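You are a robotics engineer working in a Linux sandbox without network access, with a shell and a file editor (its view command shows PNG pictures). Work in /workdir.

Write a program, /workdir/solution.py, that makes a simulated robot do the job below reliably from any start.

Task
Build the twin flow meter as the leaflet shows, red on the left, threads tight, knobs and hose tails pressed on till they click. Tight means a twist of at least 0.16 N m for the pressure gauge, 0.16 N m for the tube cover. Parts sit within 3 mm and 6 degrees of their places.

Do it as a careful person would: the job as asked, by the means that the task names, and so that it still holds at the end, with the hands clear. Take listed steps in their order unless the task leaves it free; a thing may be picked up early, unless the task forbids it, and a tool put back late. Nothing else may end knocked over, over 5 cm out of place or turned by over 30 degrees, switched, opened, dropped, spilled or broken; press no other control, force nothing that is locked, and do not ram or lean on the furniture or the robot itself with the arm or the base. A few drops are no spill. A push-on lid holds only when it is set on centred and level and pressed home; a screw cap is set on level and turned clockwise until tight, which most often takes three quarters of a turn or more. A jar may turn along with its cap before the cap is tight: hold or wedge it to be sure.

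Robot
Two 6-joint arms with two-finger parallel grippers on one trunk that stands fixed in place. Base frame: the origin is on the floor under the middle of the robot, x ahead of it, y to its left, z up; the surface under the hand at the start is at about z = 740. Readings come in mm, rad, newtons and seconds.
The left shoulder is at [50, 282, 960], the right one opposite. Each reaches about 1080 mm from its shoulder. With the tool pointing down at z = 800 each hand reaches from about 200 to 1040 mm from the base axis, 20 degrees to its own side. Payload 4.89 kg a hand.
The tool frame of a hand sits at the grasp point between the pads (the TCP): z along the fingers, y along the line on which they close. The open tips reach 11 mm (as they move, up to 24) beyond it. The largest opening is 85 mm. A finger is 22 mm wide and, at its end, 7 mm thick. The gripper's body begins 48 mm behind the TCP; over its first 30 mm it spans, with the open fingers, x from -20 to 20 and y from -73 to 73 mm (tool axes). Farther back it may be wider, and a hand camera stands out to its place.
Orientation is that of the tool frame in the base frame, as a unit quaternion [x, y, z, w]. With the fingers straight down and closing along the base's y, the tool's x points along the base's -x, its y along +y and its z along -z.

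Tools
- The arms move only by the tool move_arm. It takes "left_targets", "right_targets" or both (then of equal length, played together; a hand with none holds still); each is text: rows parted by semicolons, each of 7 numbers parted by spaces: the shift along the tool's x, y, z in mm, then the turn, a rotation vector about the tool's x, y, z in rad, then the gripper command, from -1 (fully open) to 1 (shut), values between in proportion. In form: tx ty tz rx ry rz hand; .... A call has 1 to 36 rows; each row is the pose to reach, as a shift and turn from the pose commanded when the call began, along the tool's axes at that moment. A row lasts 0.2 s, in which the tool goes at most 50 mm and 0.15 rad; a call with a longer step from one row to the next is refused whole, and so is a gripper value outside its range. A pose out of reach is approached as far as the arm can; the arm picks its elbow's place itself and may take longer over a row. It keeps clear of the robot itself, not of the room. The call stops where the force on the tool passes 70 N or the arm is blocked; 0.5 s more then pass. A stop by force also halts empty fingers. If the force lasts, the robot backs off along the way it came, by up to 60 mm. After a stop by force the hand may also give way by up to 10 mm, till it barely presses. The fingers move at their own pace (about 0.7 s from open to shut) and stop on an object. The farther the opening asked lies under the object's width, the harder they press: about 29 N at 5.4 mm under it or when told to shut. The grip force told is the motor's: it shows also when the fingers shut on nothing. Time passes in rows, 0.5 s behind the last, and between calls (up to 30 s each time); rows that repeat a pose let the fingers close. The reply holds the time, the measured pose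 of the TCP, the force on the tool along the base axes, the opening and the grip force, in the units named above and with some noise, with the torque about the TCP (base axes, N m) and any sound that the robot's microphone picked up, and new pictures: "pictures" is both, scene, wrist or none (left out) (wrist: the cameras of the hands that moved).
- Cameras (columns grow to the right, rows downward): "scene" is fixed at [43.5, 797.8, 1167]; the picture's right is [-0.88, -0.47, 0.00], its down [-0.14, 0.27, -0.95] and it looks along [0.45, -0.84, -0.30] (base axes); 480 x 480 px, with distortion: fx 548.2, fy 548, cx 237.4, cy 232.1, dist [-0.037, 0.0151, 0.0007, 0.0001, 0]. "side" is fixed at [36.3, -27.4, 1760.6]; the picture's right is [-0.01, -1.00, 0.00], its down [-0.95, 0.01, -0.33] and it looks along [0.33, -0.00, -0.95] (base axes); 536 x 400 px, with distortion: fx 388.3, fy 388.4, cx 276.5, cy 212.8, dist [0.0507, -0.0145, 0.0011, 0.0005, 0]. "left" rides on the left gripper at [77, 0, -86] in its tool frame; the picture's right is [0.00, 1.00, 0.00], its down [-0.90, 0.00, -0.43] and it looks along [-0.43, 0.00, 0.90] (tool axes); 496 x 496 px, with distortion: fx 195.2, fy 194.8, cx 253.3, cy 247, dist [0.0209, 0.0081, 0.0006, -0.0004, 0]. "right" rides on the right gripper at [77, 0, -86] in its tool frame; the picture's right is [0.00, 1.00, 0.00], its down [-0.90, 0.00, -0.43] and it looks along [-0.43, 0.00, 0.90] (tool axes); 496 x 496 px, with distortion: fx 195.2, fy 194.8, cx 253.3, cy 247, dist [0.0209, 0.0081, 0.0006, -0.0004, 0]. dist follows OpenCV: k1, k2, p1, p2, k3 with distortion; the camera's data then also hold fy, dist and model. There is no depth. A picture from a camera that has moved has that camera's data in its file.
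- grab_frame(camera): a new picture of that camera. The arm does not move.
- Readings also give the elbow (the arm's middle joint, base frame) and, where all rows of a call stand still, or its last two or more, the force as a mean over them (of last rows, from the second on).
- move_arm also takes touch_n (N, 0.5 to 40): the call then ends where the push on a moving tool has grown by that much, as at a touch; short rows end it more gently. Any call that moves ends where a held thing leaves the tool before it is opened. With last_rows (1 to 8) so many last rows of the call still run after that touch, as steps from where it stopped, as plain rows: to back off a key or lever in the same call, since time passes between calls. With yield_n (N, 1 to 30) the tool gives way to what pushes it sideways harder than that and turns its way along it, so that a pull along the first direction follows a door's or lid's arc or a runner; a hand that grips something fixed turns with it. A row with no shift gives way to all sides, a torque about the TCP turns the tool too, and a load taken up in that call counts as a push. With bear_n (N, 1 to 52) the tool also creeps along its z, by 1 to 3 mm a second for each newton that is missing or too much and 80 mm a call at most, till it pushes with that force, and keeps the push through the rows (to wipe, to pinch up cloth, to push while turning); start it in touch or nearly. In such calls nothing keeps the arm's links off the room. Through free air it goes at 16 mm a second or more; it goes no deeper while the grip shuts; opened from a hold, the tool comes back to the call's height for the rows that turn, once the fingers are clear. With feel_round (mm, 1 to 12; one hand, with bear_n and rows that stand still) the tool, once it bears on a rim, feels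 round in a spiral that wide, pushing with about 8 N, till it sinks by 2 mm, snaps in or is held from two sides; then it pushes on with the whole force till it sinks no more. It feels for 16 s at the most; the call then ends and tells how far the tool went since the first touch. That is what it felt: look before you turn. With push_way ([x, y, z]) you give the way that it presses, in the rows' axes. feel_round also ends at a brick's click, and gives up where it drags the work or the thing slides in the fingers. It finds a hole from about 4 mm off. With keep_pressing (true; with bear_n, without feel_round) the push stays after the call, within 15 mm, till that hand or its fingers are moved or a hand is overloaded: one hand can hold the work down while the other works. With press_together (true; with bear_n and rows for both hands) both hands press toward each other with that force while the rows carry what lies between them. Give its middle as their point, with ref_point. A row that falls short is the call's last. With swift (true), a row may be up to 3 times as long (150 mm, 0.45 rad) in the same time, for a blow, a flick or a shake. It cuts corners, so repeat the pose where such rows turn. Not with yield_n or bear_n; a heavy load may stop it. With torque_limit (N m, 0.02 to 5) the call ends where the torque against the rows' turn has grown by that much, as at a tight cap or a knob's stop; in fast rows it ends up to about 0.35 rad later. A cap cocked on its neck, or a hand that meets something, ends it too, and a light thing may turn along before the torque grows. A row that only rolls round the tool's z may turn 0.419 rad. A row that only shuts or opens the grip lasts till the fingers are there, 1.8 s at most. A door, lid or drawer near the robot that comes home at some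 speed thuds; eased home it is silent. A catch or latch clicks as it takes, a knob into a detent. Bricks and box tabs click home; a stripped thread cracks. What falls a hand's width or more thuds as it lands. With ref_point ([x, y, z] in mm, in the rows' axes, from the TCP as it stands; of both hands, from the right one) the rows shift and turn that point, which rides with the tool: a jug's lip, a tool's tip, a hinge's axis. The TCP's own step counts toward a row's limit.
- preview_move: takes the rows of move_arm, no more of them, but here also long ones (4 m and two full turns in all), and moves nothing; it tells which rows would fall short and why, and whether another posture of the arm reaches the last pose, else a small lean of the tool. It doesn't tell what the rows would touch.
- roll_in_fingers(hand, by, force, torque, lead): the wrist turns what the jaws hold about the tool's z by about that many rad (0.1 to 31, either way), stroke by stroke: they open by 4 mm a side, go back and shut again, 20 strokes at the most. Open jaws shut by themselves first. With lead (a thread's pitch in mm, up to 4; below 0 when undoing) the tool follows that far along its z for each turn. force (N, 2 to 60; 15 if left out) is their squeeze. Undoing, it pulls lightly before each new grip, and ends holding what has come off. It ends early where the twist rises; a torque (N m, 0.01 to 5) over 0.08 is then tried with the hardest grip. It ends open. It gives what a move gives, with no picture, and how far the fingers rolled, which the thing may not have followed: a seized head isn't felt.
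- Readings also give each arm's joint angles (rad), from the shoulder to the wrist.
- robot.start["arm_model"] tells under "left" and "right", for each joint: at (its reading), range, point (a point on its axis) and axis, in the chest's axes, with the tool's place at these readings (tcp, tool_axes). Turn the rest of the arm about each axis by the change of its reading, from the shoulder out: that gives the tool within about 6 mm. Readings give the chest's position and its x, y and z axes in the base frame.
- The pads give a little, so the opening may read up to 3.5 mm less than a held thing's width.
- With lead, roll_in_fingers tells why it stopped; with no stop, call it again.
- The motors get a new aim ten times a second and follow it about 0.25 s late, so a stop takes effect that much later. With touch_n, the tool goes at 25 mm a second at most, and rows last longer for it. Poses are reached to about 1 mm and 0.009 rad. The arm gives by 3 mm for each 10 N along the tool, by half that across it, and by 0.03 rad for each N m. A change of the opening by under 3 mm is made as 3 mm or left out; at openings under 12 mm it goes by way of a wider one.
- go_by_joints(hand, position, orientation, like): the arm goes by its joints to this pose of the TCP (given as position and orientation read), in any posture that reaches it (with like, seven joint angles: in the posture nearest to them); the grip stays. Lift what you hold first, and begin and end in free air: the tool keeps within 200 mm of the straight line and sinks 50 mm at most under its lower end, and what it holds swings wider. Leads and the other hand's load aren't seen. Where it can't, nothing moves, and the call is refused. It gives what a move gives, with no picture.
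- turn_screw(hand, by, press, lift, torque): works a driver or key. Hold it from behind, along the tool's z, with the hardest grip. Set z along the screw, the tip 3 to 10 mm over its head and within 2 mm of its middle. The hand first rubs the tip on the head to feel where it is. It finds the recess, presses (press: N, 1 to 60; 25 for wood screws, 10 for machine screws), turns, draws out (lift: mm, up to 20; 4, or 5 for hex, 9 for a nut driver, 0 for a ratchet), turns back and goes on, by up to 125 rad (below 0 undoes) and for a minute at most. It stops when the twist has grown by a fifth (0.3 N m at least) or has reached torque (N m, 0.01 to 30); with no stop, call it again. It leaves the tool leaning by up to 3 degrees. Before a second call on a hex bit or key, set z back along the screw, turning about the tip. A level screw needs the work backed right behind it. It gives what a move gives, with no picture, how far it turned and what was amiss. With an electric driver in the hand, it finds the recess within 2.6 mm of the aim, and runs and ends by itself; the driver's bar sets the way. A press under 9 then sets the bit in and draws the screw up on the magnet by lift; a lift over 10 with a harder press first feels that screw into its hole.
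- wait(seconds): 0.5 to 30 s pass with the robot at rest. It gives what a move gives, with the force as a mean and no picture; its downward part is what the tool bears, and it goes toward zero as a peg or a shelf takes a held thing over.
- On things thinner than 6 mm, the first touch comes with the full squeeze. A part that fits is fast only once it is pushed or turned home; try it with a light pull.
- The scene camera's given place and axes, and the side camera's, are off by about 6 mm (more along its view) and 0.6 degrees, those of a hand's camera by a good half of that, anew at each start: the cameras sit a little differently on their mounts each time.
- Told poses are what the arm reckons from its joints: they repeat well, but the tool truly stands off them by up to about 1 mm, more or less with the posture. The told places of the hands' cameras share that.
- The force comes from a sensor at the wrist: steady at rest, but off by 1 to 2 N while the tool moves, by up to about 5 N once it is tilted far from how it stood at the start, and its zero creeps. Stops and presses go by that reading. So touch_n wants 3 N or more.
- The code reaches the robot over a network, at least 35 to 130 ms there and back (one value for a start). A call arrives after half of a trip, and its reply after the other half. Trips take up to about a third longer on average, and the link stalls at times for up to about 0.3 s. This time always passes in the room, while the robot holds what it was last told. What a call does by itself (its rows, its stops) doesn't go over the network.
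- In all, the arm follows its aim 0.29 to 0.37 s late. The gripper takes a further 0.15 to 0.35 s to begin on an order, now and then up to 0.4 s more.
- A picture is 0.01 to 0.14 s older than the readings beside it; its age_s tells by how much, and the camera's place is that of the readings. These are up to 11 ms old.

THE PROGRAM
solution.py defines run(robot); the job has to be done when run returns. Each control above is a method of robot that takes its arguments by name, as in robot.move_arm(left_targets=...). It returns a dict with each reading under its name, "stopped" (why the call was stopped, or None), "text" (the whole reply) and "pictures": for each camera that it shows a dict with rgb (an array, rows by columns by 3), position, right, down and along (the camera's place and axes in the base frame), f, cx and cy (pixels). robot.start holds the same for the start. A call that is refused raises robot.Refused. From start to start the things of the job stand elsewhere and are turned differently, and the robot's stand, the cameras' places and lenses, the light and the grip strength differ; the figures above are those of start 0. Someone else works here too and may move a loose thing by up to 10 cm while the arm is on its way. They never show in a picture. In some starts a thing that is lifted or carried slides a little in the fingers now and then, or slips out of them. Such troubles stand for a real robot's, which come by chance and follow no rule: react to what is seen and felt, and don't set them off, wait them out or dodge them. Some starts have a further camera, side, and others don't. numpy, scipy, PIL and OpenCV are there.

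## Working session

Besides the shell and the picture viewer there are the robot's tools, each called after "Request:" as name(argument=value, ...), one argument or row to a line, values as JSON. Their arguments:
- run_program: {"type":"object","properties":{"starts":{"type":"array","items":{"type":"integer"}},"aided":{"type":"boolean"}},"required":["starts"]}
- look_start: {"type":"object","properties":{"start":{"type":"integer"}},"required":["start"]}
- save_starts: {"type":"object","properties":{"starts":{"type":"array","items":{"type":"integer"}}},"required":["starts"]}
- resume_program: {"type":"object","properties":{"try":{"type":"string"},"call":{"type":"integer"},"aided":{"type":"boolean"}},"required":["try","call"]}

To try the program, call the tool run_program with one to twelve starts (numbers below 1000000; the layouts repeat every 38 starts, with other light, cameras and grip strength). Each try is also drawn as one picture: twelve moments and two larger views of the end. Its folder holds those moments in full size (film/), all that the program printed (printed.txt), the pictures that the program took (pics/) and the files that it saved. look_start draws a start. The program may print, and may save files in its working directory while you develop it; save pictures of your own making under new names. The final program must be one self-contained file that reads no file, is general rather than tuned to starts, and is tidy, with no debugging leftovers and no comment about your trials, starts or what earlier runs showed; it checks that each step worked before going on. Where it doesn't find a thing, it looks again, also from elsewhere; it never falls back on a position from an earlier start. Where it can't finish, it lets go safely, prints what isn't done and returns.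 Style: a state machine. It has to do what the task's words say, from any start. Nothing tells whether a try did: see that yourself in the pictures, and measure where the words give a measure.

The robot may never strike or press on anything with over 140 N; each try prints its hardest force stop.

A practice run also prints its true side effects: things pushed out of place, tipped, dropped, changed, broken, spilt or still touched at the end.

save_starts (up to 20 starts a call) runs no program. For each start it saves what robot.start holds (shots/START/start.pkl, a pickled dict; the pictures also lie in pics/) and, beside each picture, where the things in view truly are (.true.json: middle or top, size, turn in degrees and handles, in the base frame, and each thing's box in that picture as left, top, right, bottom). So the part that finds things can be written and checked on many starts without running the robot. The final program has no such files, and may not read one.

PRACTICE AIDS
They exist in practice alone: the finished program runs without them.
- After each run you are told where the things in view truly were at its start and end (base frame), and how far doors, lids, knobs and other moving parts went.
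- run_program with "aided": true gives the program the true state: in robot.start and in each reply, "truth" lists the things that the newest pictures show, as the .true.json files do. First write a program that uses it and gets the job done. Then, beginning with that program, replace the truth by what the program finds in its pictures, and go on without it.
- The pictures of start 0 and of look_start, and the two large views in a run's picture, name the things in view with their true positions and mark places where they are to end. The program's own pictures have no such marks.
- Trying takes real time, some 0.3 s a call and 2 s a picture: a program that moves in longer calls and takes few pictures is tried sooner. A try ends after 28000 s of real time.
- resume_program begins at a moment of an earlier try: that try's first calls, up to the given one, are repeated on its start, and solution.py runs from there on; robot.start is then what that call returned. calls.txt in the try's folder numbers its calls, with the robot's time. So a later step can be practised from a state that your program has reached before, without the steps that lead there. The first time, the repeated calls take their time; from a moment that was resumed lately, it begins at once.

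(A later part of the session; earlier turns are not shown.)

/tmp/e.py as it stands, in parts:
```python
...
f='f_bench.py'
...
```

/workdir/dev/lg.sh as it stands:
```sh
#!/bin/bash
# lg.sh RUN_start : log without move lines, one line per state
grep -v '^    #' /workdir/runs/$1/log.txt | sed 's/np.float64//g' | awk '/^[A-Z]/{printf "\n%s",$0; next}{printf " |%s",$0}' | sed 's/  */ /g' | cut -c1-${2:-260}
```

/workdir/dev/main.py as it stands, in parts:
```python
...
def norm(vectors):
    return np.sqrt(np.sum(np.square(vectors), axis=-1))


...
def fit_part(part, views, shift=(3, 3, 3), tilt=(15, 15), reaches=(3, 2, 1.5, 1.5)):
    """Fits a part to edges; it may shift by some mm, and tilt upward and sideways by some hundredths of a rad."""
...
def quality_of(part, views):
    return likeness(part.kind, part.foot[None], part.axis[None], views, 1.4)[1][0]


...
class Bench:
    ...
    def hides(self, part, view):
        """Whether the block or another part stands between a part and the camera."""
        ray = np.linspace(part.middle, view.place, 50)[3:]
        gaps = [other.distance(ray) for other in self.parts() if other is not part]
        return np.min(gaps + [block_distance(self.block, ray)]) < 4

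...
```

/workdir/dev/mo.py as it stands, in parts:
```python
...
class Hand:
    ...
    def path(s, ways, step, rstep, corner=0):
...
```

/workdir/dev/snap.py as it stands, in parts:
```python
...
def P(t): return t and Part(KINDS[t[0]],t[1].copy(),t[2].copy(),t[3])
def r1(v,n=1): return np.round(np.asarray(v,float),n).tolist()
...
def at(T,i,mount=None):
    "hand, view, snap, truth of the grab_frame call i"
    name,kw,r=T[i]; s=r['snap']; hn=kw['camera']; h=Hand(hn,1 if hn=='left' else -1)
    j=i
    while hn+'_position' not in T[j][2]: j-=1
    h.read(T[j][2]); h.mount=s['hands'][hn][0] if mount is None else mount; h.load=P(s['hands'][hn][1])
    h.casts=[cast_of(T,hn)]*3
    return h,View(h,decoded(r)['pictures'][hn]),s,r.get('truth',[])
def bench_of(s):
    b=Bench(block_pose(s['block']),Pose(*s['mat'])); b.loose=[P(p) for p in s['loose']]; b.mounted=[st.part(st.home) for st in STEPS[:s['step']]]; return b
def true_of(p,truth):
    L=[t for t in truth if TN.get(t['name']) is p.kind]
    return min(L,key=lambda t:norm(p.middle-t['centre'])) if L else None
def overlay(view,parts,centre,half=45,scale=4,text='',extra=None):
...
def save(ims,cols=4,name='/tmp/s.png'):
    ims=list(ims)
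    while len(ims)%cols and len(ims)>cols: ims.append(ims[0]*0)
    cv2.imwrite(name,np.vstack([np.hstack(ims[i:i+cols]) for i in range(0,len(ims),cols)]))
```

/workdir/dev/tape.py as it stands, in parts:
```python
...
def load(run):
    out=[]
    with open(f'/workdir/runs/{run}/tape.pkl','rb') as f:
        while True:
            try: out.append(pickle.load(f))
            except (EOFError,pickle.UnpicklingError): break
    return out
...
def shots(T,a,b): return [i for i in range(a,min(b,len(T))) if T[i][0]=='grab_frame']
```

```bash
cd /workdir; grep -A16 "^CHOOSE left red float" runs/016_start177/log.txt | cut -c1-200 | head -30; for r in 176 179 182 186; do echo == $r; bash dev/lg.sh 016_start$r 150 | grep -B1 TROUBLE; done
```

```text
CHOOSE left red float #265 t343 pic62 left
    #266 346.9 l9 [497.7, 599.9, 997.2] w85.1 F[-0.0, 0.0, 0.0] Tz0.00 
  chose right MOVE c96 tilt33 w10+10 [-72.0, -214.0, -38.0]
INSPECT left red float #267 t347 pic62 right
    #269 349.2 r6 [365.8, -182.6, 914.9] w20.5 F[1.0, -1.0, 0.0] Tz-0.01 
    #272 350.6 r2 [293.0, -132.9, 916.5] w20.5 F[0.0, 1.0, -0.0] Tz-0.02 
    #274 352.8 r6 [294.8, -186.1, 797.7] w20.5 F[1.0, 0.0, 1.0] Tz-0.06 
  seen q0.95 err[-0.5, 0.5, 0.4] lean 71/90 MOVE c109 tilt31 w10+10
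PICK left red float #276 t353 pic65 right
    #277 354.5 r1 [296.7, -191.7, 797.6] w20.5 F[2.0, -0.0, 1.0] Tz-0.15 
    #278 356.6 r7 [297.2, -207.3, 769.1] w20.5 F[1.0, 0.0, 1.0] Tz-0.07 {'touch_n': 4.0}
    #279 358.2 r1 [297.0, -207.3, 769.3] w9.9 F[2.0, -0.0, 1.0] Tz-0.08 
    #280 359.6 r3 [296.9, -207.3, 799.6] w9.9 F[1.0, 0.0, 1.0] Tz-0.08 
SET_DOWN left red float #280 t360 pic65 right
  TROUBLE found no way to put the red float down
RECOVER left red float #280 t360 pic65 right
    #281 372.2 r11 [296.9, -207.4, 922.3] w9.9 F[2.0, 0.0, 1.0] Tz-0.15 
== 176
CHOOSE left flow tube #247 t331 pic55 left | chose left SEAT c3 tilt0 w18+10 [128.0, 110.0, 7.0]
INSPECT left flow tube #248 t331 pic55 left | TROUBLE the flow tube is not where it was
--
CHOOSE right flow tube #315 t406 pic86 left | chose right SEAT c3 tilt0 w18+10 [129.0, -109.0, 7.0]
INSPECT right flow tube #317 t409 pic86 right | TROUBLE the flow tube is not where it was
== 179
CHOOSE right hose tail #145 t178 pic40 right | chose right SEAT c3 tilt0 w18+10 [128.0, -110.0, 7.0]
INSPECT right hose tail #146 t178 pic40 right | TROUBLE the flow tube is not where it was
--
CHOOSE right hose tail #189 t211 pic66 right | chose right SEAT c3 tilt0 w18+10 [128.0, -109.0, 7.0]
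INSPECT right hose tail #191 t229 pic66 right | TROUBLE the flow tube is not where it was
== 182
CHOOSE right hose tail #163 t203 pic43 right | chose right PASS_ON c40 tilt2 w17+10 [60.0, -201.0, -29.0]
INSPECT right hose tail #164 t203 pic43 right | TROUBLE the hose tail is not where it was
== 186
CHOOSE left hose tail #94 t116 pic32 left | chose right PASS_ON c26 tilt0 w17+10 [19.0, -151.0, -27.0]
INSPECT left hose tail #96 t119 pic32 right | TROUBLE the hose tail is not where it was
```

```bash
cd /workdir && for r in 176 186; do grep -B16 "did not go in" runs/016_start$r/log.txt | cut -c1-230; done; grep "block \[" runs/016_start178/log.txt | cut -c1-40 | tr '\n' ' ' | sed 's/  block//g'
```

```text
    #486 611.4 r3 [420.0, -60.3, 1014.0] w50.4 F[-2.0, 1.0, 0.0] Tz-0.08 
    #487 614.0 r9 [420.3, -36.4, 990.3] w50.4 F[-2.0, 1.0, 0.0] Tz-0.10 {'touch_n': 4.0}
    #488 616.0 r1 [420.3, -36.7, 990.2] w36.5 F[-2.0, -1.0, 0.0] Tz-0.20 
    #489 617.3 l1 [419.9, 0.9, 971.0] w49.3 F[-0.0, -2.0, -1.0] Tz0.07 
    #490 618.9 l4 [420.0, 49.8, 1019.3] w49.3 F[-1.0, -2.0, -1.0] Tz0.08 
SEAT right tube cover #490 t619 pic130 right
    #491 621.1 l7 [451.3, 599.9, 1002.4] w49.3 F[-0.0, -0.0, 0.0] Tz-0.01 
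    #493 623.7 r9 [345.4, -116.7, 980.6] w36.5 F[0.0, -0.0, -1.0] Tz0.01 
  block [321.6, -50.1, -1.3] q0.84
  load err[-0.2, 0.4, 3.8] lean 0/1
    #495 624.7 r1 [345.3, -115.4, 976.5] w36.5 F[-0.0, 0.0, -0.0] Tz0.01 
    #496 628.4 r15 [345.6, -116.1, 906.1] w36.5 F[-0.0, -0.0, -1.0] Tz0.00 {'touch_n': 4.0}
  block [322.0, -50.1, -1.2] q0.86
  load err[-0.7, -0.3, 3.3] lean 0/1
    #498 629.4 r1 [345.7, -116.2, 901.1] w36.5 F[-0.0, 1.0, -1.0] Tz0.01 
    #499 630.5 r7 [345.9, -116.3, 900.0] w36.5 F[-0.0, 0.0, -0.0] Tz0.02 {'touch_n': 4.0} stopped in row 3 (right hand): touch
  TROUBLE the right tube cover did not go in
    #457 571.3 l3 [431.7, 70.3, 1021.7] w50.0 F[1.0, -1.0, -0.0] Tz-0.04 
    #458 573.9 l9 [432.0, 46.8, 997.1] w50.0 F[1.0, -1.0, -1.0] Tz-0.02 {'touch_n': 4.0}
    #459 576.1 l1 [432.1, 46.9, 997.0] w36.4 F[1.0, -1.0, -0.0] Tz0.15 
    #460 577.4 r1 [431.4, -0.1, 968.8] w48.1 F[-0.0, 2.0, -3.0] Tz-0.06 
    #461 578.9 r4 [431.5, -49.2, 1018.2] w48.1 F[-1.0, 2.0, -3.0] Tz-0.10 
SEAT right tube cover #461 t579 pic115 left
    #462 581.3 r8 [501.6, -599.8, 1000.0] w48.1 F[0.0, 0.0, 0.0] Tz-0.05 
    #464 583.5 l7 [395.1, -65.5, 980.9] w36.4 F[0.0, -0.0, -0.0] Tz0.02 
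  block [371.3, 0.3, -0.8] q0.87
  load err[0.4, 0.8, 2.4] lean 0/1
    #466 584.5 l1 [396.1, -66.0, 975.3] w36.4 F[0.0, -0.0, -0.0] Tz0.02 
    #467 588.2 l15 [395.6, -66.6, 905.1] w36.4 F[-0.0, -1.0, 0.0] Tz0.03 {'touch_n': 4.0}
  block [371.6, 0.7, -0.8] q0.90
  load err[-0.1, 0.7, 2.6] lean 0/1
    #469 589.2 l1 [395.7, -66.6, 899.9] w36.4 F[0.0, -0.0, -0.0] Tz0.03 
    #470 590.3 l7 [395.6, -65.8, 899.1] w36.4 F[0.0, -1.0, 1.0] Tz0.02 {'touch_n': 4.0} stopped in row 3 (left hand): touch
  TROUBLE the right tube cover did not go in
 [320.3, -48.8, 785.7, 0.0] found  [321.5, -47.9, 0.5] q0.69  [321.2, -47.9, 0.4] q0.88  [321.4, -49.1, 0.0] q0.79  [320.7, -49.2, -0.3] q0.80  [321.0, -48.0, 0.4] q0.86  [320.7, -47.6, 0.3] q0.92  [320.4, -49.0, -0.3] q0.93  [320.3, -49.0, -0.2] q0.89  [320.0, -49.6, -0.2] q0.87  [319.8, -49.2, -0.4] q0.84  [320.1, -49.1, 0.0] q0.82  [319.2, -48.9, -2.8] q0.91  [319.4, -48.9, -2.6] q0.83  [319.4, -49.0, -2.6] q0.83  [319.9, -47.5, -2.4] q0.84  [319.9, -47.3, -2.5] q0.80  [320.1, -47.4, -2.3] q0.90  [320.0, -47.4, -1.9] q0.84  [320.4, -47.1, -2.3] q0.88  [320.2, -47.1, -2.2] q0.86  [319.9, -47.1, -2.2] q0.89  [320.2, -47.5, -2.1] q0.89  [320.1, -47.1, -2.1] q0.79  [319.5, -48.5, -3.2] q0.83  [319.8, -48.1, -3.1] q0.77  [319.5, -48.8, -2.8] q0.90 
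```

```bash
cd /workdir && export OMP_NUM_THREADS=1 OPENBLAS_NUM_THREADS=1 && cat > /tmp/a.py <<'E'
import sys; sys.path.insert(0,'/workdir/dev')
from snap import *
ims=[]
for run,a in (('016_start176',248),('016_start176',317),('016_start179',146),('016_start182',164),('016_start186',96)):
    T=load(run); S=[i for i in shots(T,a,a+12) if T[i][2]['snap']['state']=='INSPECT']
    for i in (S+S[-1:])[:3]:
        h,v,s,tr=at(T,i); p=P(s['part']); f=fit_part(p,[v]); t=true_of(p,tr); b=bench_of(s); p=min(b.loose,key=lambda q:norm(q.middle-p.middle))
        ims.append(overlay(v,[p,f],p.middle,half=55,scale=2,text='%s %d q%.2f/%.2f %d'%(run[9:],i,quality_of(p,[v]),f.quality,b.hides(p,v))))
        print(run,i,t and r1(p.middle-t['centre']))
save(ims,6)
E
python3 /tmp/a.py
```

```text
016_start176 251 [0.2, -1.0, 0.3]
016_start176 254 [0.2, -1.0, 0.3]
016_start176 254 [0.2, -1.0, 0.3]
016_start176 320 [1.2, 0.4, 0.3]
016_start176 323 [1.2, 0.4, 0.3]
016_start176 323 [1.2, 0.4, 0.3]
016_start179 149 [0.5, 1.4, 0.2]
016_start179 152 [0.5, 1.4, 0.2]
016_start179 152 [0.5, 1.4, 0.2]
016_start182 167 [1.7, -0.2, -1.0]
016_start182 170 [1.7, -0.2, -1.0]
016_start182 172 [46.7, -47.2, -1.0]
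016_start186 99 [0.7, 0.1, -0.2]
016_start186 102 [0.7, 0.1, -0.2]
016_start186 104 [55.7, 33.1, -0.2]
```

View /tmp/s.png

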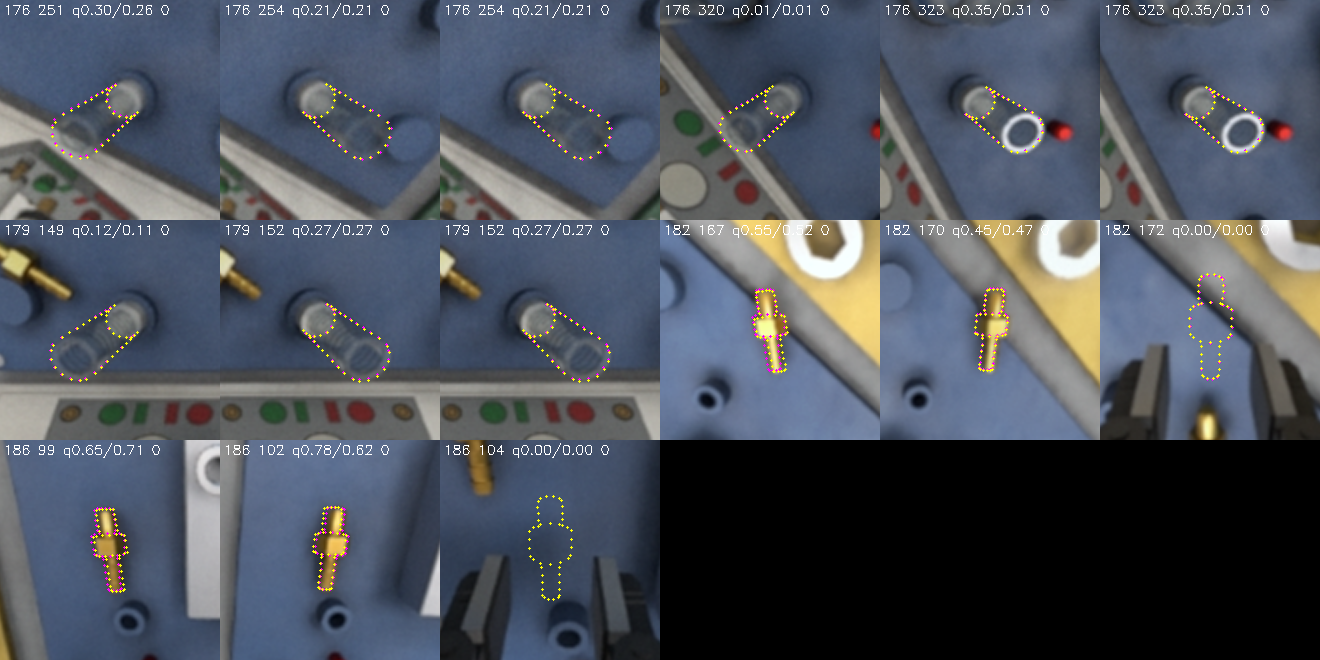

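```bash
cd /workdir && wc -l src/*.py && cat src/a_geometry.py src/b_kit.py src/c_arms.py
```

```text
Context 6: uint8 views, no slipped_load, blockers (obstacles), withdraw, peer() close look for lying filter. dev/surveys.py survey(run), dev/t_seat.py. Neighbours' things are the same in all layouts; clutter map finds them.
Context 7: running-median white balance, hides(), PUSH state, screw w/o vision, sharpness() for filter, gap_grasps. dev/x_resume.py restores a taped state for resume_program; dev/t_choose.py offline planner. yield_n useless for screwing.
  113 src/a_geometry.py
  181 src/b_kit.py
  252 src/c_arms.py
  238 src/d_views.py
  179 src/e_parts.py
  217 src/f_bench.py
  205 src/g_grasps.py
  610 src/h_job.py
 1995 total
"""Builds the twin flow meter with two arms and their hand cameras.

The job is a state machine (class Job, at the end of the file). It finds the
block, calibrates both hand cameras on it, surveys the bench, and then takes
the leaflet's steps in order: locate a part, pick it, pass it to the other hand
if it lies on its side, seat it, press or screw it home, and check it.

Lengths are in mm, angles in rad unless a name says degrees, forces in N.
"""
import copy
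import heapq
import itertools
import math
from dataclasses import dataclass
from enum import Enum, auto
from functools import cache, partial
from typing import NamedTuple

import cv2
import numpy as np
from scipy import ndimage
from scipy.spatial.transform import Rotation

AHEAD, LEFT, UP = np.eye(3)


class Trouble(Exception):
    """A step did not go as planned; the job recovers and tries again."""


class Lost(Trouble):
    """Something is not where it was thought to be; the job surveys the bench anew."""


# --------------------------------------------------------------------------
# Geometry
# --------------------------------------------------------------------------

def norm(vectors):
    return np.sqrt(np.sum(np.square(vectors), axis=-1))


def unit(vectors):
    return vectors / np.maximum(norm(vectors), 1e-9)[..., None]


def turn(rotation_vector):
    return Rotation.from_rotvec(rotation_vector).as_matrix()


def frame(z, x):
    """Axes with the given z, and with x as near to the given x as can be."""
    z = unit(z)
    x = unit(x - z * (x @ z))
    return np.column_stack([x, np.cross(z, x), z])


def upright_frame(z):
    """Axes with the given z and a level y."""
    return frame(z, UP if abs(z[2]) < 0.999 else AHEAD)


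def heading(degrees):
    return np.array([math.cos(math.radians(degrees)), math.sin(math.radians(degrees)), 0.0])


def downward(degrees=180):
    """The tool pointing down, with its camera toward that heading."""
    return frame(-UP, heading(degrees))


def degrees_between(a, b):
    return math.degrees(math.acos(np.clip(a @ b, -1, 1)))


def angle_between(axes, other_axes):
    return math.acos(np.clip((np.sum(axes * other_axes) - 1) / 2, -1, 1))


def lattice(xs, ys, zs):
    """All points with these coordinates, indexed by x, y and z."""
    return np.stack(np.meshgrid(xs, ys, zs, indexing="ij"), -1).astype(float)


def box_distance(points, low, high):
    outside = np.maximum(np.subtract(low, points), np.subtract(points, high))
    return norm(np.maximum(outside, 0)) + np.minimum(outside.max(-1), 0)


def cylinder_distance(points, foot, axis, length, radius):
    along = (points - foot) @ axis
    radial = norm(points - foot - along[..., None] * axis) - radius
    axial = np.maximum(-along, along - length)
    return np.hypot(np.maximum(radial, 0), np.maximum(axial, 0)) + np.minimum(np.maximum(radial, axial), 0)


class Pose(NamedTuple):
    place: np.ndarray
    axes: np.ndarray

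    def to_base(self, points):
        return self.place + np.asarray(points, float) @ self.axes.T

    def to_local(self, points):
        return (points - self.place) @ self.axes

    def shifted(self, offset):
        return Pose(self.place + offset, self.axes)

    def backed(self, distance):
        return self.shifted(-distance * self.axes[:, 2])


# --------------------------------------------------------------------------
# The kit: shapes of the parts and of the block
# --------------------------------------------------------------------------

class Piece(NamedTuple):
    """A round section of a part, from low to high along its axis, with the roundings of its two rims."""
    low: float
    high: float
    radius: float
    colour: str
    roundings: tuple = (0.5, 0.5)


@dataclass(eq=False)
class Kind:
    """A sort of part. Heights run along its axis from the end that goes down."""
    name: str
    pieces: list
    marker_index: int        # of the piece by whose colour it is spotted
    least_quality: float     # how like the pictures it must be to count as found
    end_grip: float          # height of the finger tips when it is held from its top
    side_grips: tuple        # heights of the pads' middle when it is held from the side to be passed on
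    most_lean: float         # degrees by which it may lean and still be taken from its top
    sunk: float = 0          # height up to which its holder hides it
    symmetric: bool = False  # whether either end may go down

    def __post_init__(self):
        self.length = max(piece.high for piece in self.pieces)
        self.widest = max(self.pieces, key=lambda piece: piece.radius)
        self.radius = self.widest.radius
        self.marker = self.pieces[self.marker_index]
        self.marker_height = (self.marker.low + self.marker.high) / 2
        rows = [row for piece in self.pieces for row in self.outline_rows(piece)]
        self.template = np.array([numbers for numbers, _ in rows], np.float32).T
        colours = np.array([colour for _, colour in rows])
        self.colours = tuple((name, colours == name) for name in np.unique(colours))

    def outline_rows(self, piece):
        """Rows of height, radius, rounding, end, spread and flare; see silhouette()."""
        span = piece.high - piece.low
        heights = np.linspace(piece.low + 3, piece.high - 3, min(round(span / 4), 9))
        rows = [(height, piece.radius, 0, 0, 0, side) for height in heights for side in (-1, 1)]
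        for end, height, rounding in zip((-1, 1), piece[:2], piece.roundings):
            if any(other.low < height + end * 0.1 < other.high and other.radius > piece.radius - 1.5
                   and other.colour != "clear" and span > 1 for other in self.pieces):
                continue
            rim = (height - end * rounding, piece.radius, rounding, end)
            rows += [(*rim, math.tan(angle), 0) for angle in np.linspace(-1, 1, 3 + int(piece.radius / 3))]
            rows += [(*rim, 2 * side, side) for side in (-1, 1)]
        return [(row, piece.colour) for row in rows]

    def radii(self, heights):
        return np.max([np.where((piece.low <= heights) & (heights <= piece.high), piece.radius, 0)
                       for piece in self.pieces], axis=0)


def knob(colour):
    return Kind(colour + " knob", [Piece(0, 18, 13.3, colour, (1.5, 1.5))], 0, 0.45, 5, (-4.5,), 40)


def flow_float(colour):
    return Kind(colour + " float", [Piece(0, 18, 5.1, colour, (2.5, 2.5))], 0, 0.3, 9, (-3.5,), 15, symmetric=True)


RED_KNOB, GREEN_KNOB = knob("red"), knob("green")
RED_FLOAT, GREEN_FLOAT = flow_float("red"), flow_float("green")
FILTER = Kind("filter", [Piece(0, 18, 5.3, "bronze", (2.5, 0.3))], 0, 0.4, 9, (-3.5,), 15)
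TAIL = Kind("hose tail", [Piece(0, 14.5, 4.9, "brass", (1.5, 0)), Piece(14.5, 24.5, 8.7, "brass"),
                          Piece(24.5, 46, 3.8, "brass")], 1, 0.4, 28, (14, 10, 18, 21), 20, 14)
GAUGE = Kind("gauge", [Piece(0, 10, 5.7, "brass"), Piece(10, 20, 8.7, "brass"), Piece(20, 41.7, 25, "dark"),
                       Piece(41.7, 42, 23.5, "white", (0, 0))], 3, 0.35, 23, (), 50)
TUBE = Kind("flow tube", [Piece(0, 22, 9, "white"), Piece(22, 85, 9, "clear")], 0, 0.4, 62, (30, 15, 45), 15, 16)
COVER = Kind("tube cover", [Piece(0, 15, 19.5, "dark", (1, 1)), Piece(15, 103, 18, "clear", (0, 9))],
             0, 0.2, 75, (45, 30, 58), 15)


@dataclass(eq=False)
class Part:
    """A part at its foot and axis: in the base frame, or in the tool frame while it is held."""
    kind: Kind
    foot: np.ndarray
    axis: np.ndarray
    quality: float = 1.0
    seen_in: tuple = ()      # the views that show it where it is

    def at(self, height):
        return self.foot + np.multiply.outer(height, self.axis)

    @property
    def middle(self):
        return self.at(self.kind.length / 2)

    @property
    def lean(self):
        return degrees_between(self.axis, UP)

    def flipped(self):
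        return Part(self.kind, self.at(self.kind.length), -self.axis, self.quality)

    def turn_round(self):
        self.foot, self.axis = self.at(self.kind.length), -self.axis

    def held_in(self, pose):
        return Part(self.kind, pose.to_local(self.foot), self.axis @ pose.axes, self.quality)

    def carried_to(self, pose):
        return Part(self.kind, pose.to_base(self.foot), pose.axes @ self.axis, self.quality)

    def distance(self, points):
        return np.min([cylinder_distance(points, self.at(piece.low), self.axis, piece.high - piece.low, piece.radius)
                       for piece in self.kind.pieces], axis=0)

    def points(self):
        """Points on its surface."""
        heights = np.linspace(0, self.kind.length, 2 + round(self.kind.length / 6))
        ring = np.array([heading(degrees) for degrees in range(0, 360, 45)]) @ upright_frame(self.axis).T
        return (self.at(heights)[:, None] + self.kind.radii(heights)[:, None, None] * ring).reshape(-1, 3)

    def extent(self):
        """Heights of its lowest and highest point."""
        rims = [self.at(height)[2] + side * piece.radius * norm(self.axis[:2])
                for piece in self.kind.pieces for height in piece[:2] for side in (-1, 1)]
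        return min(rims), max(rims)


# The block's frame has its origin in the middle of its top, x toward the inlet and y to the left.
BLOCK_HEIGHT, MAT_HEIGHT = 36.0, 10.0
FLAT_SPOT = (-29.0, 0.0)
BLOCK_BOXES = [((-47.5, -105, -36), (47.5, 105, 0)), ((47.5, -9, -28), (68, 9, -8))]
FITTINGS = [(20, 0, 30, 11)] + [(x, side * y, height, radius) for side in (1, -1) for x, y, height, radius in
                                ((24, 66, 12, 14), (-28, 88, 16.5, 9.5), (-28, 45, 8, 10), (-28, 45, 21, 3.5))]


class Fastening(Enum):
    PRESS = auto()
    SCREW = auto()
    STAND = auto()
    DROP = auto()


class Step(NamedTuple):
    """Where a part goes on the block. The heights are those of its foot above the block's top."""
    kind: Kind
    x: float
    y: float
    approach: float      # where it is brought to, clear of everything
    rim: float           # where it rests if it misses its way in
    entered: float       # where a light push brings it, or where it is let go to drop in
    home: float
    fastening: Fastening

    def __str__(self):
        return {1: "left ", 0: "", -1: "right "}[np.sign(self.y)] + self.kind.name

    def part(self, height):
        return Part(self.kind, np.array([self.x, self.y, height], float), UP)


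STEPS = [
    Step(RED_KNOB, -28, 45, 31, 21, 13, 8, Fastening.PRESS),
    Step(GREEN_KNOB, -28, -45, 31, 21, 13, 8, Fastening.PRESS),
    Step(TAIL, -28, 88, 27, 16.5, 7, 2, Fastening.PRESS),
    Step(TAIL, -28, -88, 27, 16.5, 7, 2, Fastening.PRESS),
    Step(FILTER, 20, 0, 40, 30, 22.5, 0, Fastening.DROP),
    Step(GAUGE, 20, 0, 40, 30, 24, 20, Fastening.SCREW),
    Step(TUBE, 24, 66, 22, 12, 0, 0, Fastening.STAND),
    Step(TUBE, 24, -66, 22, 12, 0, 0, Fastening.STAND),
    Step(RED_FLOAT, 24, 66, 95, 85, 77.5, 22, Fastening.DROP),
    Step(GREEN_FLOAT, 24, -66, 95, 85, 77.5, 22, Fastening.DROP),
    Step(COVER, 24, 66, 97, 12, 4.5, 0.5, Fastening.SCREW),
    Step(COVER, 24, -66, 97, 12, 4.5, 0.5, Fastening.SCREW),
]


def block_distance(block, points):
    local = block.to_local(points)
    boxes = [box_distance(local, low, high) for low, high in BLOCK_BOXES]
    posts = [cylinder_distance(local, np.array([x, y, 0]), UP, height, radius) for x, y, height, radius in FITTINGS]
    return np.min(boxes + posts, axis=0)


# --------------------------------------------------------------------------
# Arms and grippers
# --------------------------------------------------------------------------

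FULLY_OPEN = 85.0
ARM_BASE = np.array([60.0, 420.0, 960.0])
UPPER_ARM, FOREARM, WRIST_OFFSET, WRIST_LINK, TOOL_LENGTH = 425.0, 392.0, 134.0, 100.0, 242.0
ROLL_LIMIT = 2.9
BASE_KEEP_OUT = 290.0
PAD_HALF_WIDTH = 11.0
CAMERA_PLACE = np.array([77.0, 0, -86])
BODY_BOXES = [((-40, 40), (-40, 40), (-150, -66)), ((64, 104), (-17, 17), (-118, -80))]


def tip_length(gap):
    """How far the finger tips reach beyond the TCP at this opening."""
    return math.sqrt(57.5 ** 2 - (37 - (85.3 - min(gap, FULLY_OPEN)) / 2) ** 2) - 33


def finger_boxes(gap):
    """Pads and links of both fingers, as x, y and z ranges in the tool frame."""
    half, end = gap / 2, tip_length(gap)
    boxes = [((-PAD_HALF_WIDTH, PAD_HALF_WIDTH), (half, half + 7.5), (end - 37.5, end)),
             ((-8, 8), (half, half + 14), (end - 30, end - 6)),
             ((-13.5, 13.5), (half, half + 16), (end - 45, end - 30)),
             ((-13.5, 13.5), (half, half + 26), (end - 60, end - 42)),
             ((-20, 20), (half, max(half + 31, 64)), (-95, end - 58))]
    return boxes + [(x, (-y[1], -y[0]), z) for x, y, z in boxes]


@cache
def hand_points(gap):
    """Points on those surfaces of gripper and camera that can meet something, in the tool frame."""
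    points = []
    for box in finger_boxes(gap) + BODY_BOXES:
        spacing = 6 if box[2][1] > -25 else 14
        grid = lattice(*(np.linspace(a, b, max(2, round((b - a) / spacing) + 1)) for a, b in box))
        points += [grid[:, :, -1].reshape(-1, 3), grid[[0, -1]][:, [0, -1], :-1].reshape(-1, 3)]
    return np.vstack(points)


@cache
def tip_points(gap):
    points = hand_points(gap)
    return points[points[:, 2] == points[:, 2].max()]


def hand_distance(pose, gap, points):
    local = pose.to_local(points)
    return np.min([box_distance(local, *zip(*box)) for box in finger_boxes(gap) + BODY_BOXES], axis=0)


class Hand:
    """One arm: its newest readings, its camera's calibration and what it holds."""

    def __init__(self, name, side):
        self.name, self.side = name, side
        self.mirror = np.array([1, side, 1])
        self.gap = FULLY_OPEN
        self.mount = np.zeros(6)
        self.casts = []
        self.load = None

    def read(self, reply):
        axes = Rotation.from_quat(reply[self.name + "_orientation"]).as_matrix()
        self.pose = self.commanded = Pose(np.array(reply[self.name + "_position"], float), axes)
        self.width = reply[self.name + "_width"]
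        self.force = np.array(reply[self.name + "_contact_force"], float)
        self.torque = np.array(reply[self.name + "_wrist_torque"], float)

    def wrist(self, place, z):
        """Wrist centre from the arm's base, pitch axis and wrist axis, mirrored onto the left arm."""
        centre = (place - TOOL_LENGTH * z) * self.mirror - ARM_BASE
        pan = -math.atan2(centre[1], centre[0]) - math.asin(min(1, WRIST_OFFSET / norm(centre[:2])))
        pitch_axis = np.array([math.sin(pan), math.cos(pan), 0])
        return centre, pitch_axis, unit(np.cross(z * self.mirror, pitch_axis))

    def roll(self, pose):
        """The last joint's angle at this pose."""
        wrist_axis = self.wrist(pose.place, pose.axes[:, 2])[2]
        x, z = pose.axes[:, 0] * self.mirror, pose.axes[:, 2] * self.mirror
        return math.atan2(x @ np.cross(z, wrist_axis), -x @ wrist_axis)

    def rolled(self, place, z, roll):
        """The pose at this place and direction with the last joint at that angle."""
        wrist_axis = self.wrist(place, z)[2]
        x = math.sin(roll) * np.cross(z * self.mirror, wrist_axis) - math.cos(roll) * wrist_axis
        return Pose(place, frame(z, x * self.mirror))

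    def wrist_points(self, pose):
        """Middles of the three wrist housings in the base frame."""
        centre, pitch_axis, wrist_axis = self.wrist(pose.place, pose.axes[:, 2])
        second = centre - WRIST_LINK * wrist_axis
        return (np.array([centre, second, second + WRIST_OFFSET * pitch_axis]) + ARM_BASE) * self.mirror

    def turn_in_store(self):
        """How far the last joint can still turn clockwise."""
        return self.roll(self.pose) * self.side + ROLL_LIMIT

    def reaches(self, pose):
        centre, pitch_axis, wrist_axis = self.wrist(pose.place, pose.axes[:, 2])
        span = norm(centre - WRIST_LINK * wrist_axis + WRIST_OFFSET * pitch_axis)
        nearest = min(norm(centre[:2]), norm((pose.place * self.mirror - ARM_BASE)[:2]))
        return (nearest > BASE_KEEP_OUT and 170 < span < UPPER_ARM + FOREARM - 25
                and abs(pose.axes[:, 2] * self.mirror @ pitch_axis) < 0.95 and abs(self.roll(pose)) < ROLL_LIMIT)

    def line(self, start, goal, step, twist):
        """Poses from start to goal, at most step and twist apart, with the last joint turning evenly."""
        rolls = self.roll(start), self.roll(goal)
        count = max(1, math.ceil(norm(goal.place - start.place) / step))
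        while True:
            poses = [self.rolled(start.place + t * (goal.place - start.place),
                                 unit(start.axes[:, 2] + t * (goal.axes[:, 2] - start.axes[:, 2])),
                                 rolls[0] + t * (rolls[1] - rolls[0])) for t in np.linspace(0, 1, count + 1)]
            turns = Rotation.from_matrix([pose.axes for pose in poses])
            largest = (turns[:-1].inv() * turns[1:]).magnitude().max()
            if largest <= twist:
                return poses[1:]
            count = max(count + 1, math.ceil(count * largest / twist))

    def rows(self, path):
        """The text for move_arm of a path of poses and openings."""
        rows, last = [], np.zeros(3)
        for pose, gap in path:
            twist = Rotation.from_matrix(self.commanded.axes.T @ pose.axes).as_rotvec()
            last = twist + unit(twist) * math.tau * round((last - twist) @ unit(twist) / math.tau)
            numbers = [*self.commanded.to_local(pose.place), *last, np.clip(1 - 2 * gap / FULLY_OPEN, -1, 1)]
            rows.append(" ".join(f"{number:.4f}" for number in numbers))
        return ";".join(rows)

    def holds_top(self):
        """Whether the load is held from its top, so that it can be stood up."""
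        return self.load.axis[2] < -0.7

    def hang(self, axes):
        """How far gripper, camera and load hang under the TCP at this orientation."""
        lowest = (hand_points(round(self.width)) @ axes[2]).min()
        if self.load:
            ends = self.load.foot + np.outer([0, self.load.kind.length], self.load.axis)
            lowest = min(lowest, (ends @ axes[2]).min() - self.load.kind.radius * norm((axes @ self.load.axis)[:2]))
        return -lowest


class Arms:
    """Moves the two hands and takes their pictures."""

    def __init__(self, robot):
        self.robot = robot
        self.left, self.right = self.hands = Hand("left", 1), Hand("right", -1)
        self.clicks = 0
        self.read(robot.start)

    def read(self, reply):
        self.reply = reply
        self.clicks += sum(line.startswith("heard") and ("snap" in line or "click" in line)
                           for line in reply.get("text", "").splitlines())
        for hand in self.hands:
            hand.read(reply)

    def other(self, hand):
        return self.right if hand is self.left else self.left

    def play(self, paths, **options):
        """Runs paths of poses and openings; tells whether a stop that was asked for ended them."""
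        length = max(map(len, paths.values()))
        paths = {hand: path + path[-1:] * (length - len(path)) for hand, path in paths.items()}
        for first in range(0, length, 36):
            pieces = {hand: path[first:first + 36] for hand, path in paths.items()}
            targets = {hand.name + "_targets": hand.rows(piece) for hand, piece in pieces.items()}
            try:
                self.read(self.robot.move_arm(**targets, **options))
            except self.robot.Refused as refusal:
                raise Trouble(f"a move was refused: {refusal}")
            stopped = self.reply["stopped"]
            for hand, piece in pieces.items():
                goal, hand.gap = piece[-1]
                held_back = norm(hand.force) > 6 and 1.2 < norm(goal.place - hand.pose.place) < 12
                if held_back and not stopped and "bear_n" not in options:
                    hand.commanded = goal
            if "out of reach" in self.reply["text"]:
                raise Trouble("a pose was out of reach")
            if stopped and "left the tool" in stopped:
                raise Lost("the part slipped out of the fingers")
            if stopped and {"touch_n", "torque_limit", "feel_round"} & set(options):
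                return True
            if stopped:
                raise Trouble(stopped)
        return False

    def glide(self, hand, goal, gap=None, step=45, twist=0.14, **options):
        """A straight move of one hand at an easy pace."""
        gap = hand.gap if gap is None else gap
        return self.play({hand: [(pose, gap) for pose in hand.line(hand.pose, goal, step, twist)]}, **options)

    def swing(self, hand, goal, gap):
        """A swift straight move of an empty hand, for when it has to turn a long way."""
        self.play({hand: [(pose, gap) for pose in hand.line(hand.pose, goal, 50, 0.4) + [goal]]}, swift=True)
        if norm(goal.place - hand.pose.place) > 0.8:
            self.glide(hand, goal)

    def grip(self, hand, gap):
        self.play({hand: [(hand.pose, gap)]})

    def twist(self, hand, angle, lead=0, **options):
        """Turns the tool clockwise about its own axis, going forward by the lead for each rad."""
        start, angles = hand.commanded, np.linspace(0, angle, math.ceil(abs(angle) / 0.41) + 1)[1:]
        poses = [Pose(start.backed(-lead * angle).place, start.axes @ turn(UP * angle)) for angle in angles]
        return self.play({hand: [(pose, hand.gap) for pose in poses]}, **options)

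    def route(self, hand, goal, floor, gap=None):
        """A path that rises till all of the hand is above the floor, crosses over, and comes down on the goal."""
        def lifted(pose):
            return pose.shifted(UP * max(0, floor + hand.hang(pose.axes) - pose.place[2]))

        start, end = lifted(hand.pose), lifted(goal)
        across, upright, twist = (45, 40, 0.25) if hand.load else (95, 60, 0.38)
        poses = [lifted(pose) for pose in hand.line(start, end, across, twist)]
        if end.place[2] > goal.place[2] + 1:
            poses += [end] + hand.line(end, goal, upright, twist)
        path = [(pose, hand.gap if gap is None else gap) for pose in poses + [goal]]
        if start.place[2] > hand.pose.place[2] + 1:
            path = [(pose, hand.gap) for pose in hand.line(hand.pose, start, upright, twist) + [start]] + path
        return path

    def travel(self, routes):
        """Runs routes swiftly; of two hands, the second waits till the first is out of its way."""
        if len(routes) == 2:
            (_, leading), (follower, path) = routes.items()
            for _ in leading:
                pairs = zip(leading + leading[-1:] * len(path), path + path[-1:] * len(leading))
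                if min(norm((a.place - b.place)[:2]) for (a, _), (b, _) in pairs) > 260:
                    break
                path = [(follower.pose, follower.gap)] + path
            routes = {**routes, follower: path}
        self.play(routes, swift=True)

    def falls_short(self, hand, path):
        """Asks the robot whether it could follow a path."""
        every = math.ceil(len(path) / 36)
        try:
            reply = self.robot.preview_move(**{hand.name + "_targets": hand.rows(path[::-every][::-1])})
        except self.robot.Refused:
            return True
        return "fall short" in reply["text"]

    def wait(self, seconds):
        self.read(self.robot.wait(seconds=seconds))

    def look(self, hand):
        return View(hand, self.robot.grab_frame(camera=hand.name)["pictures"][hand.name])
```

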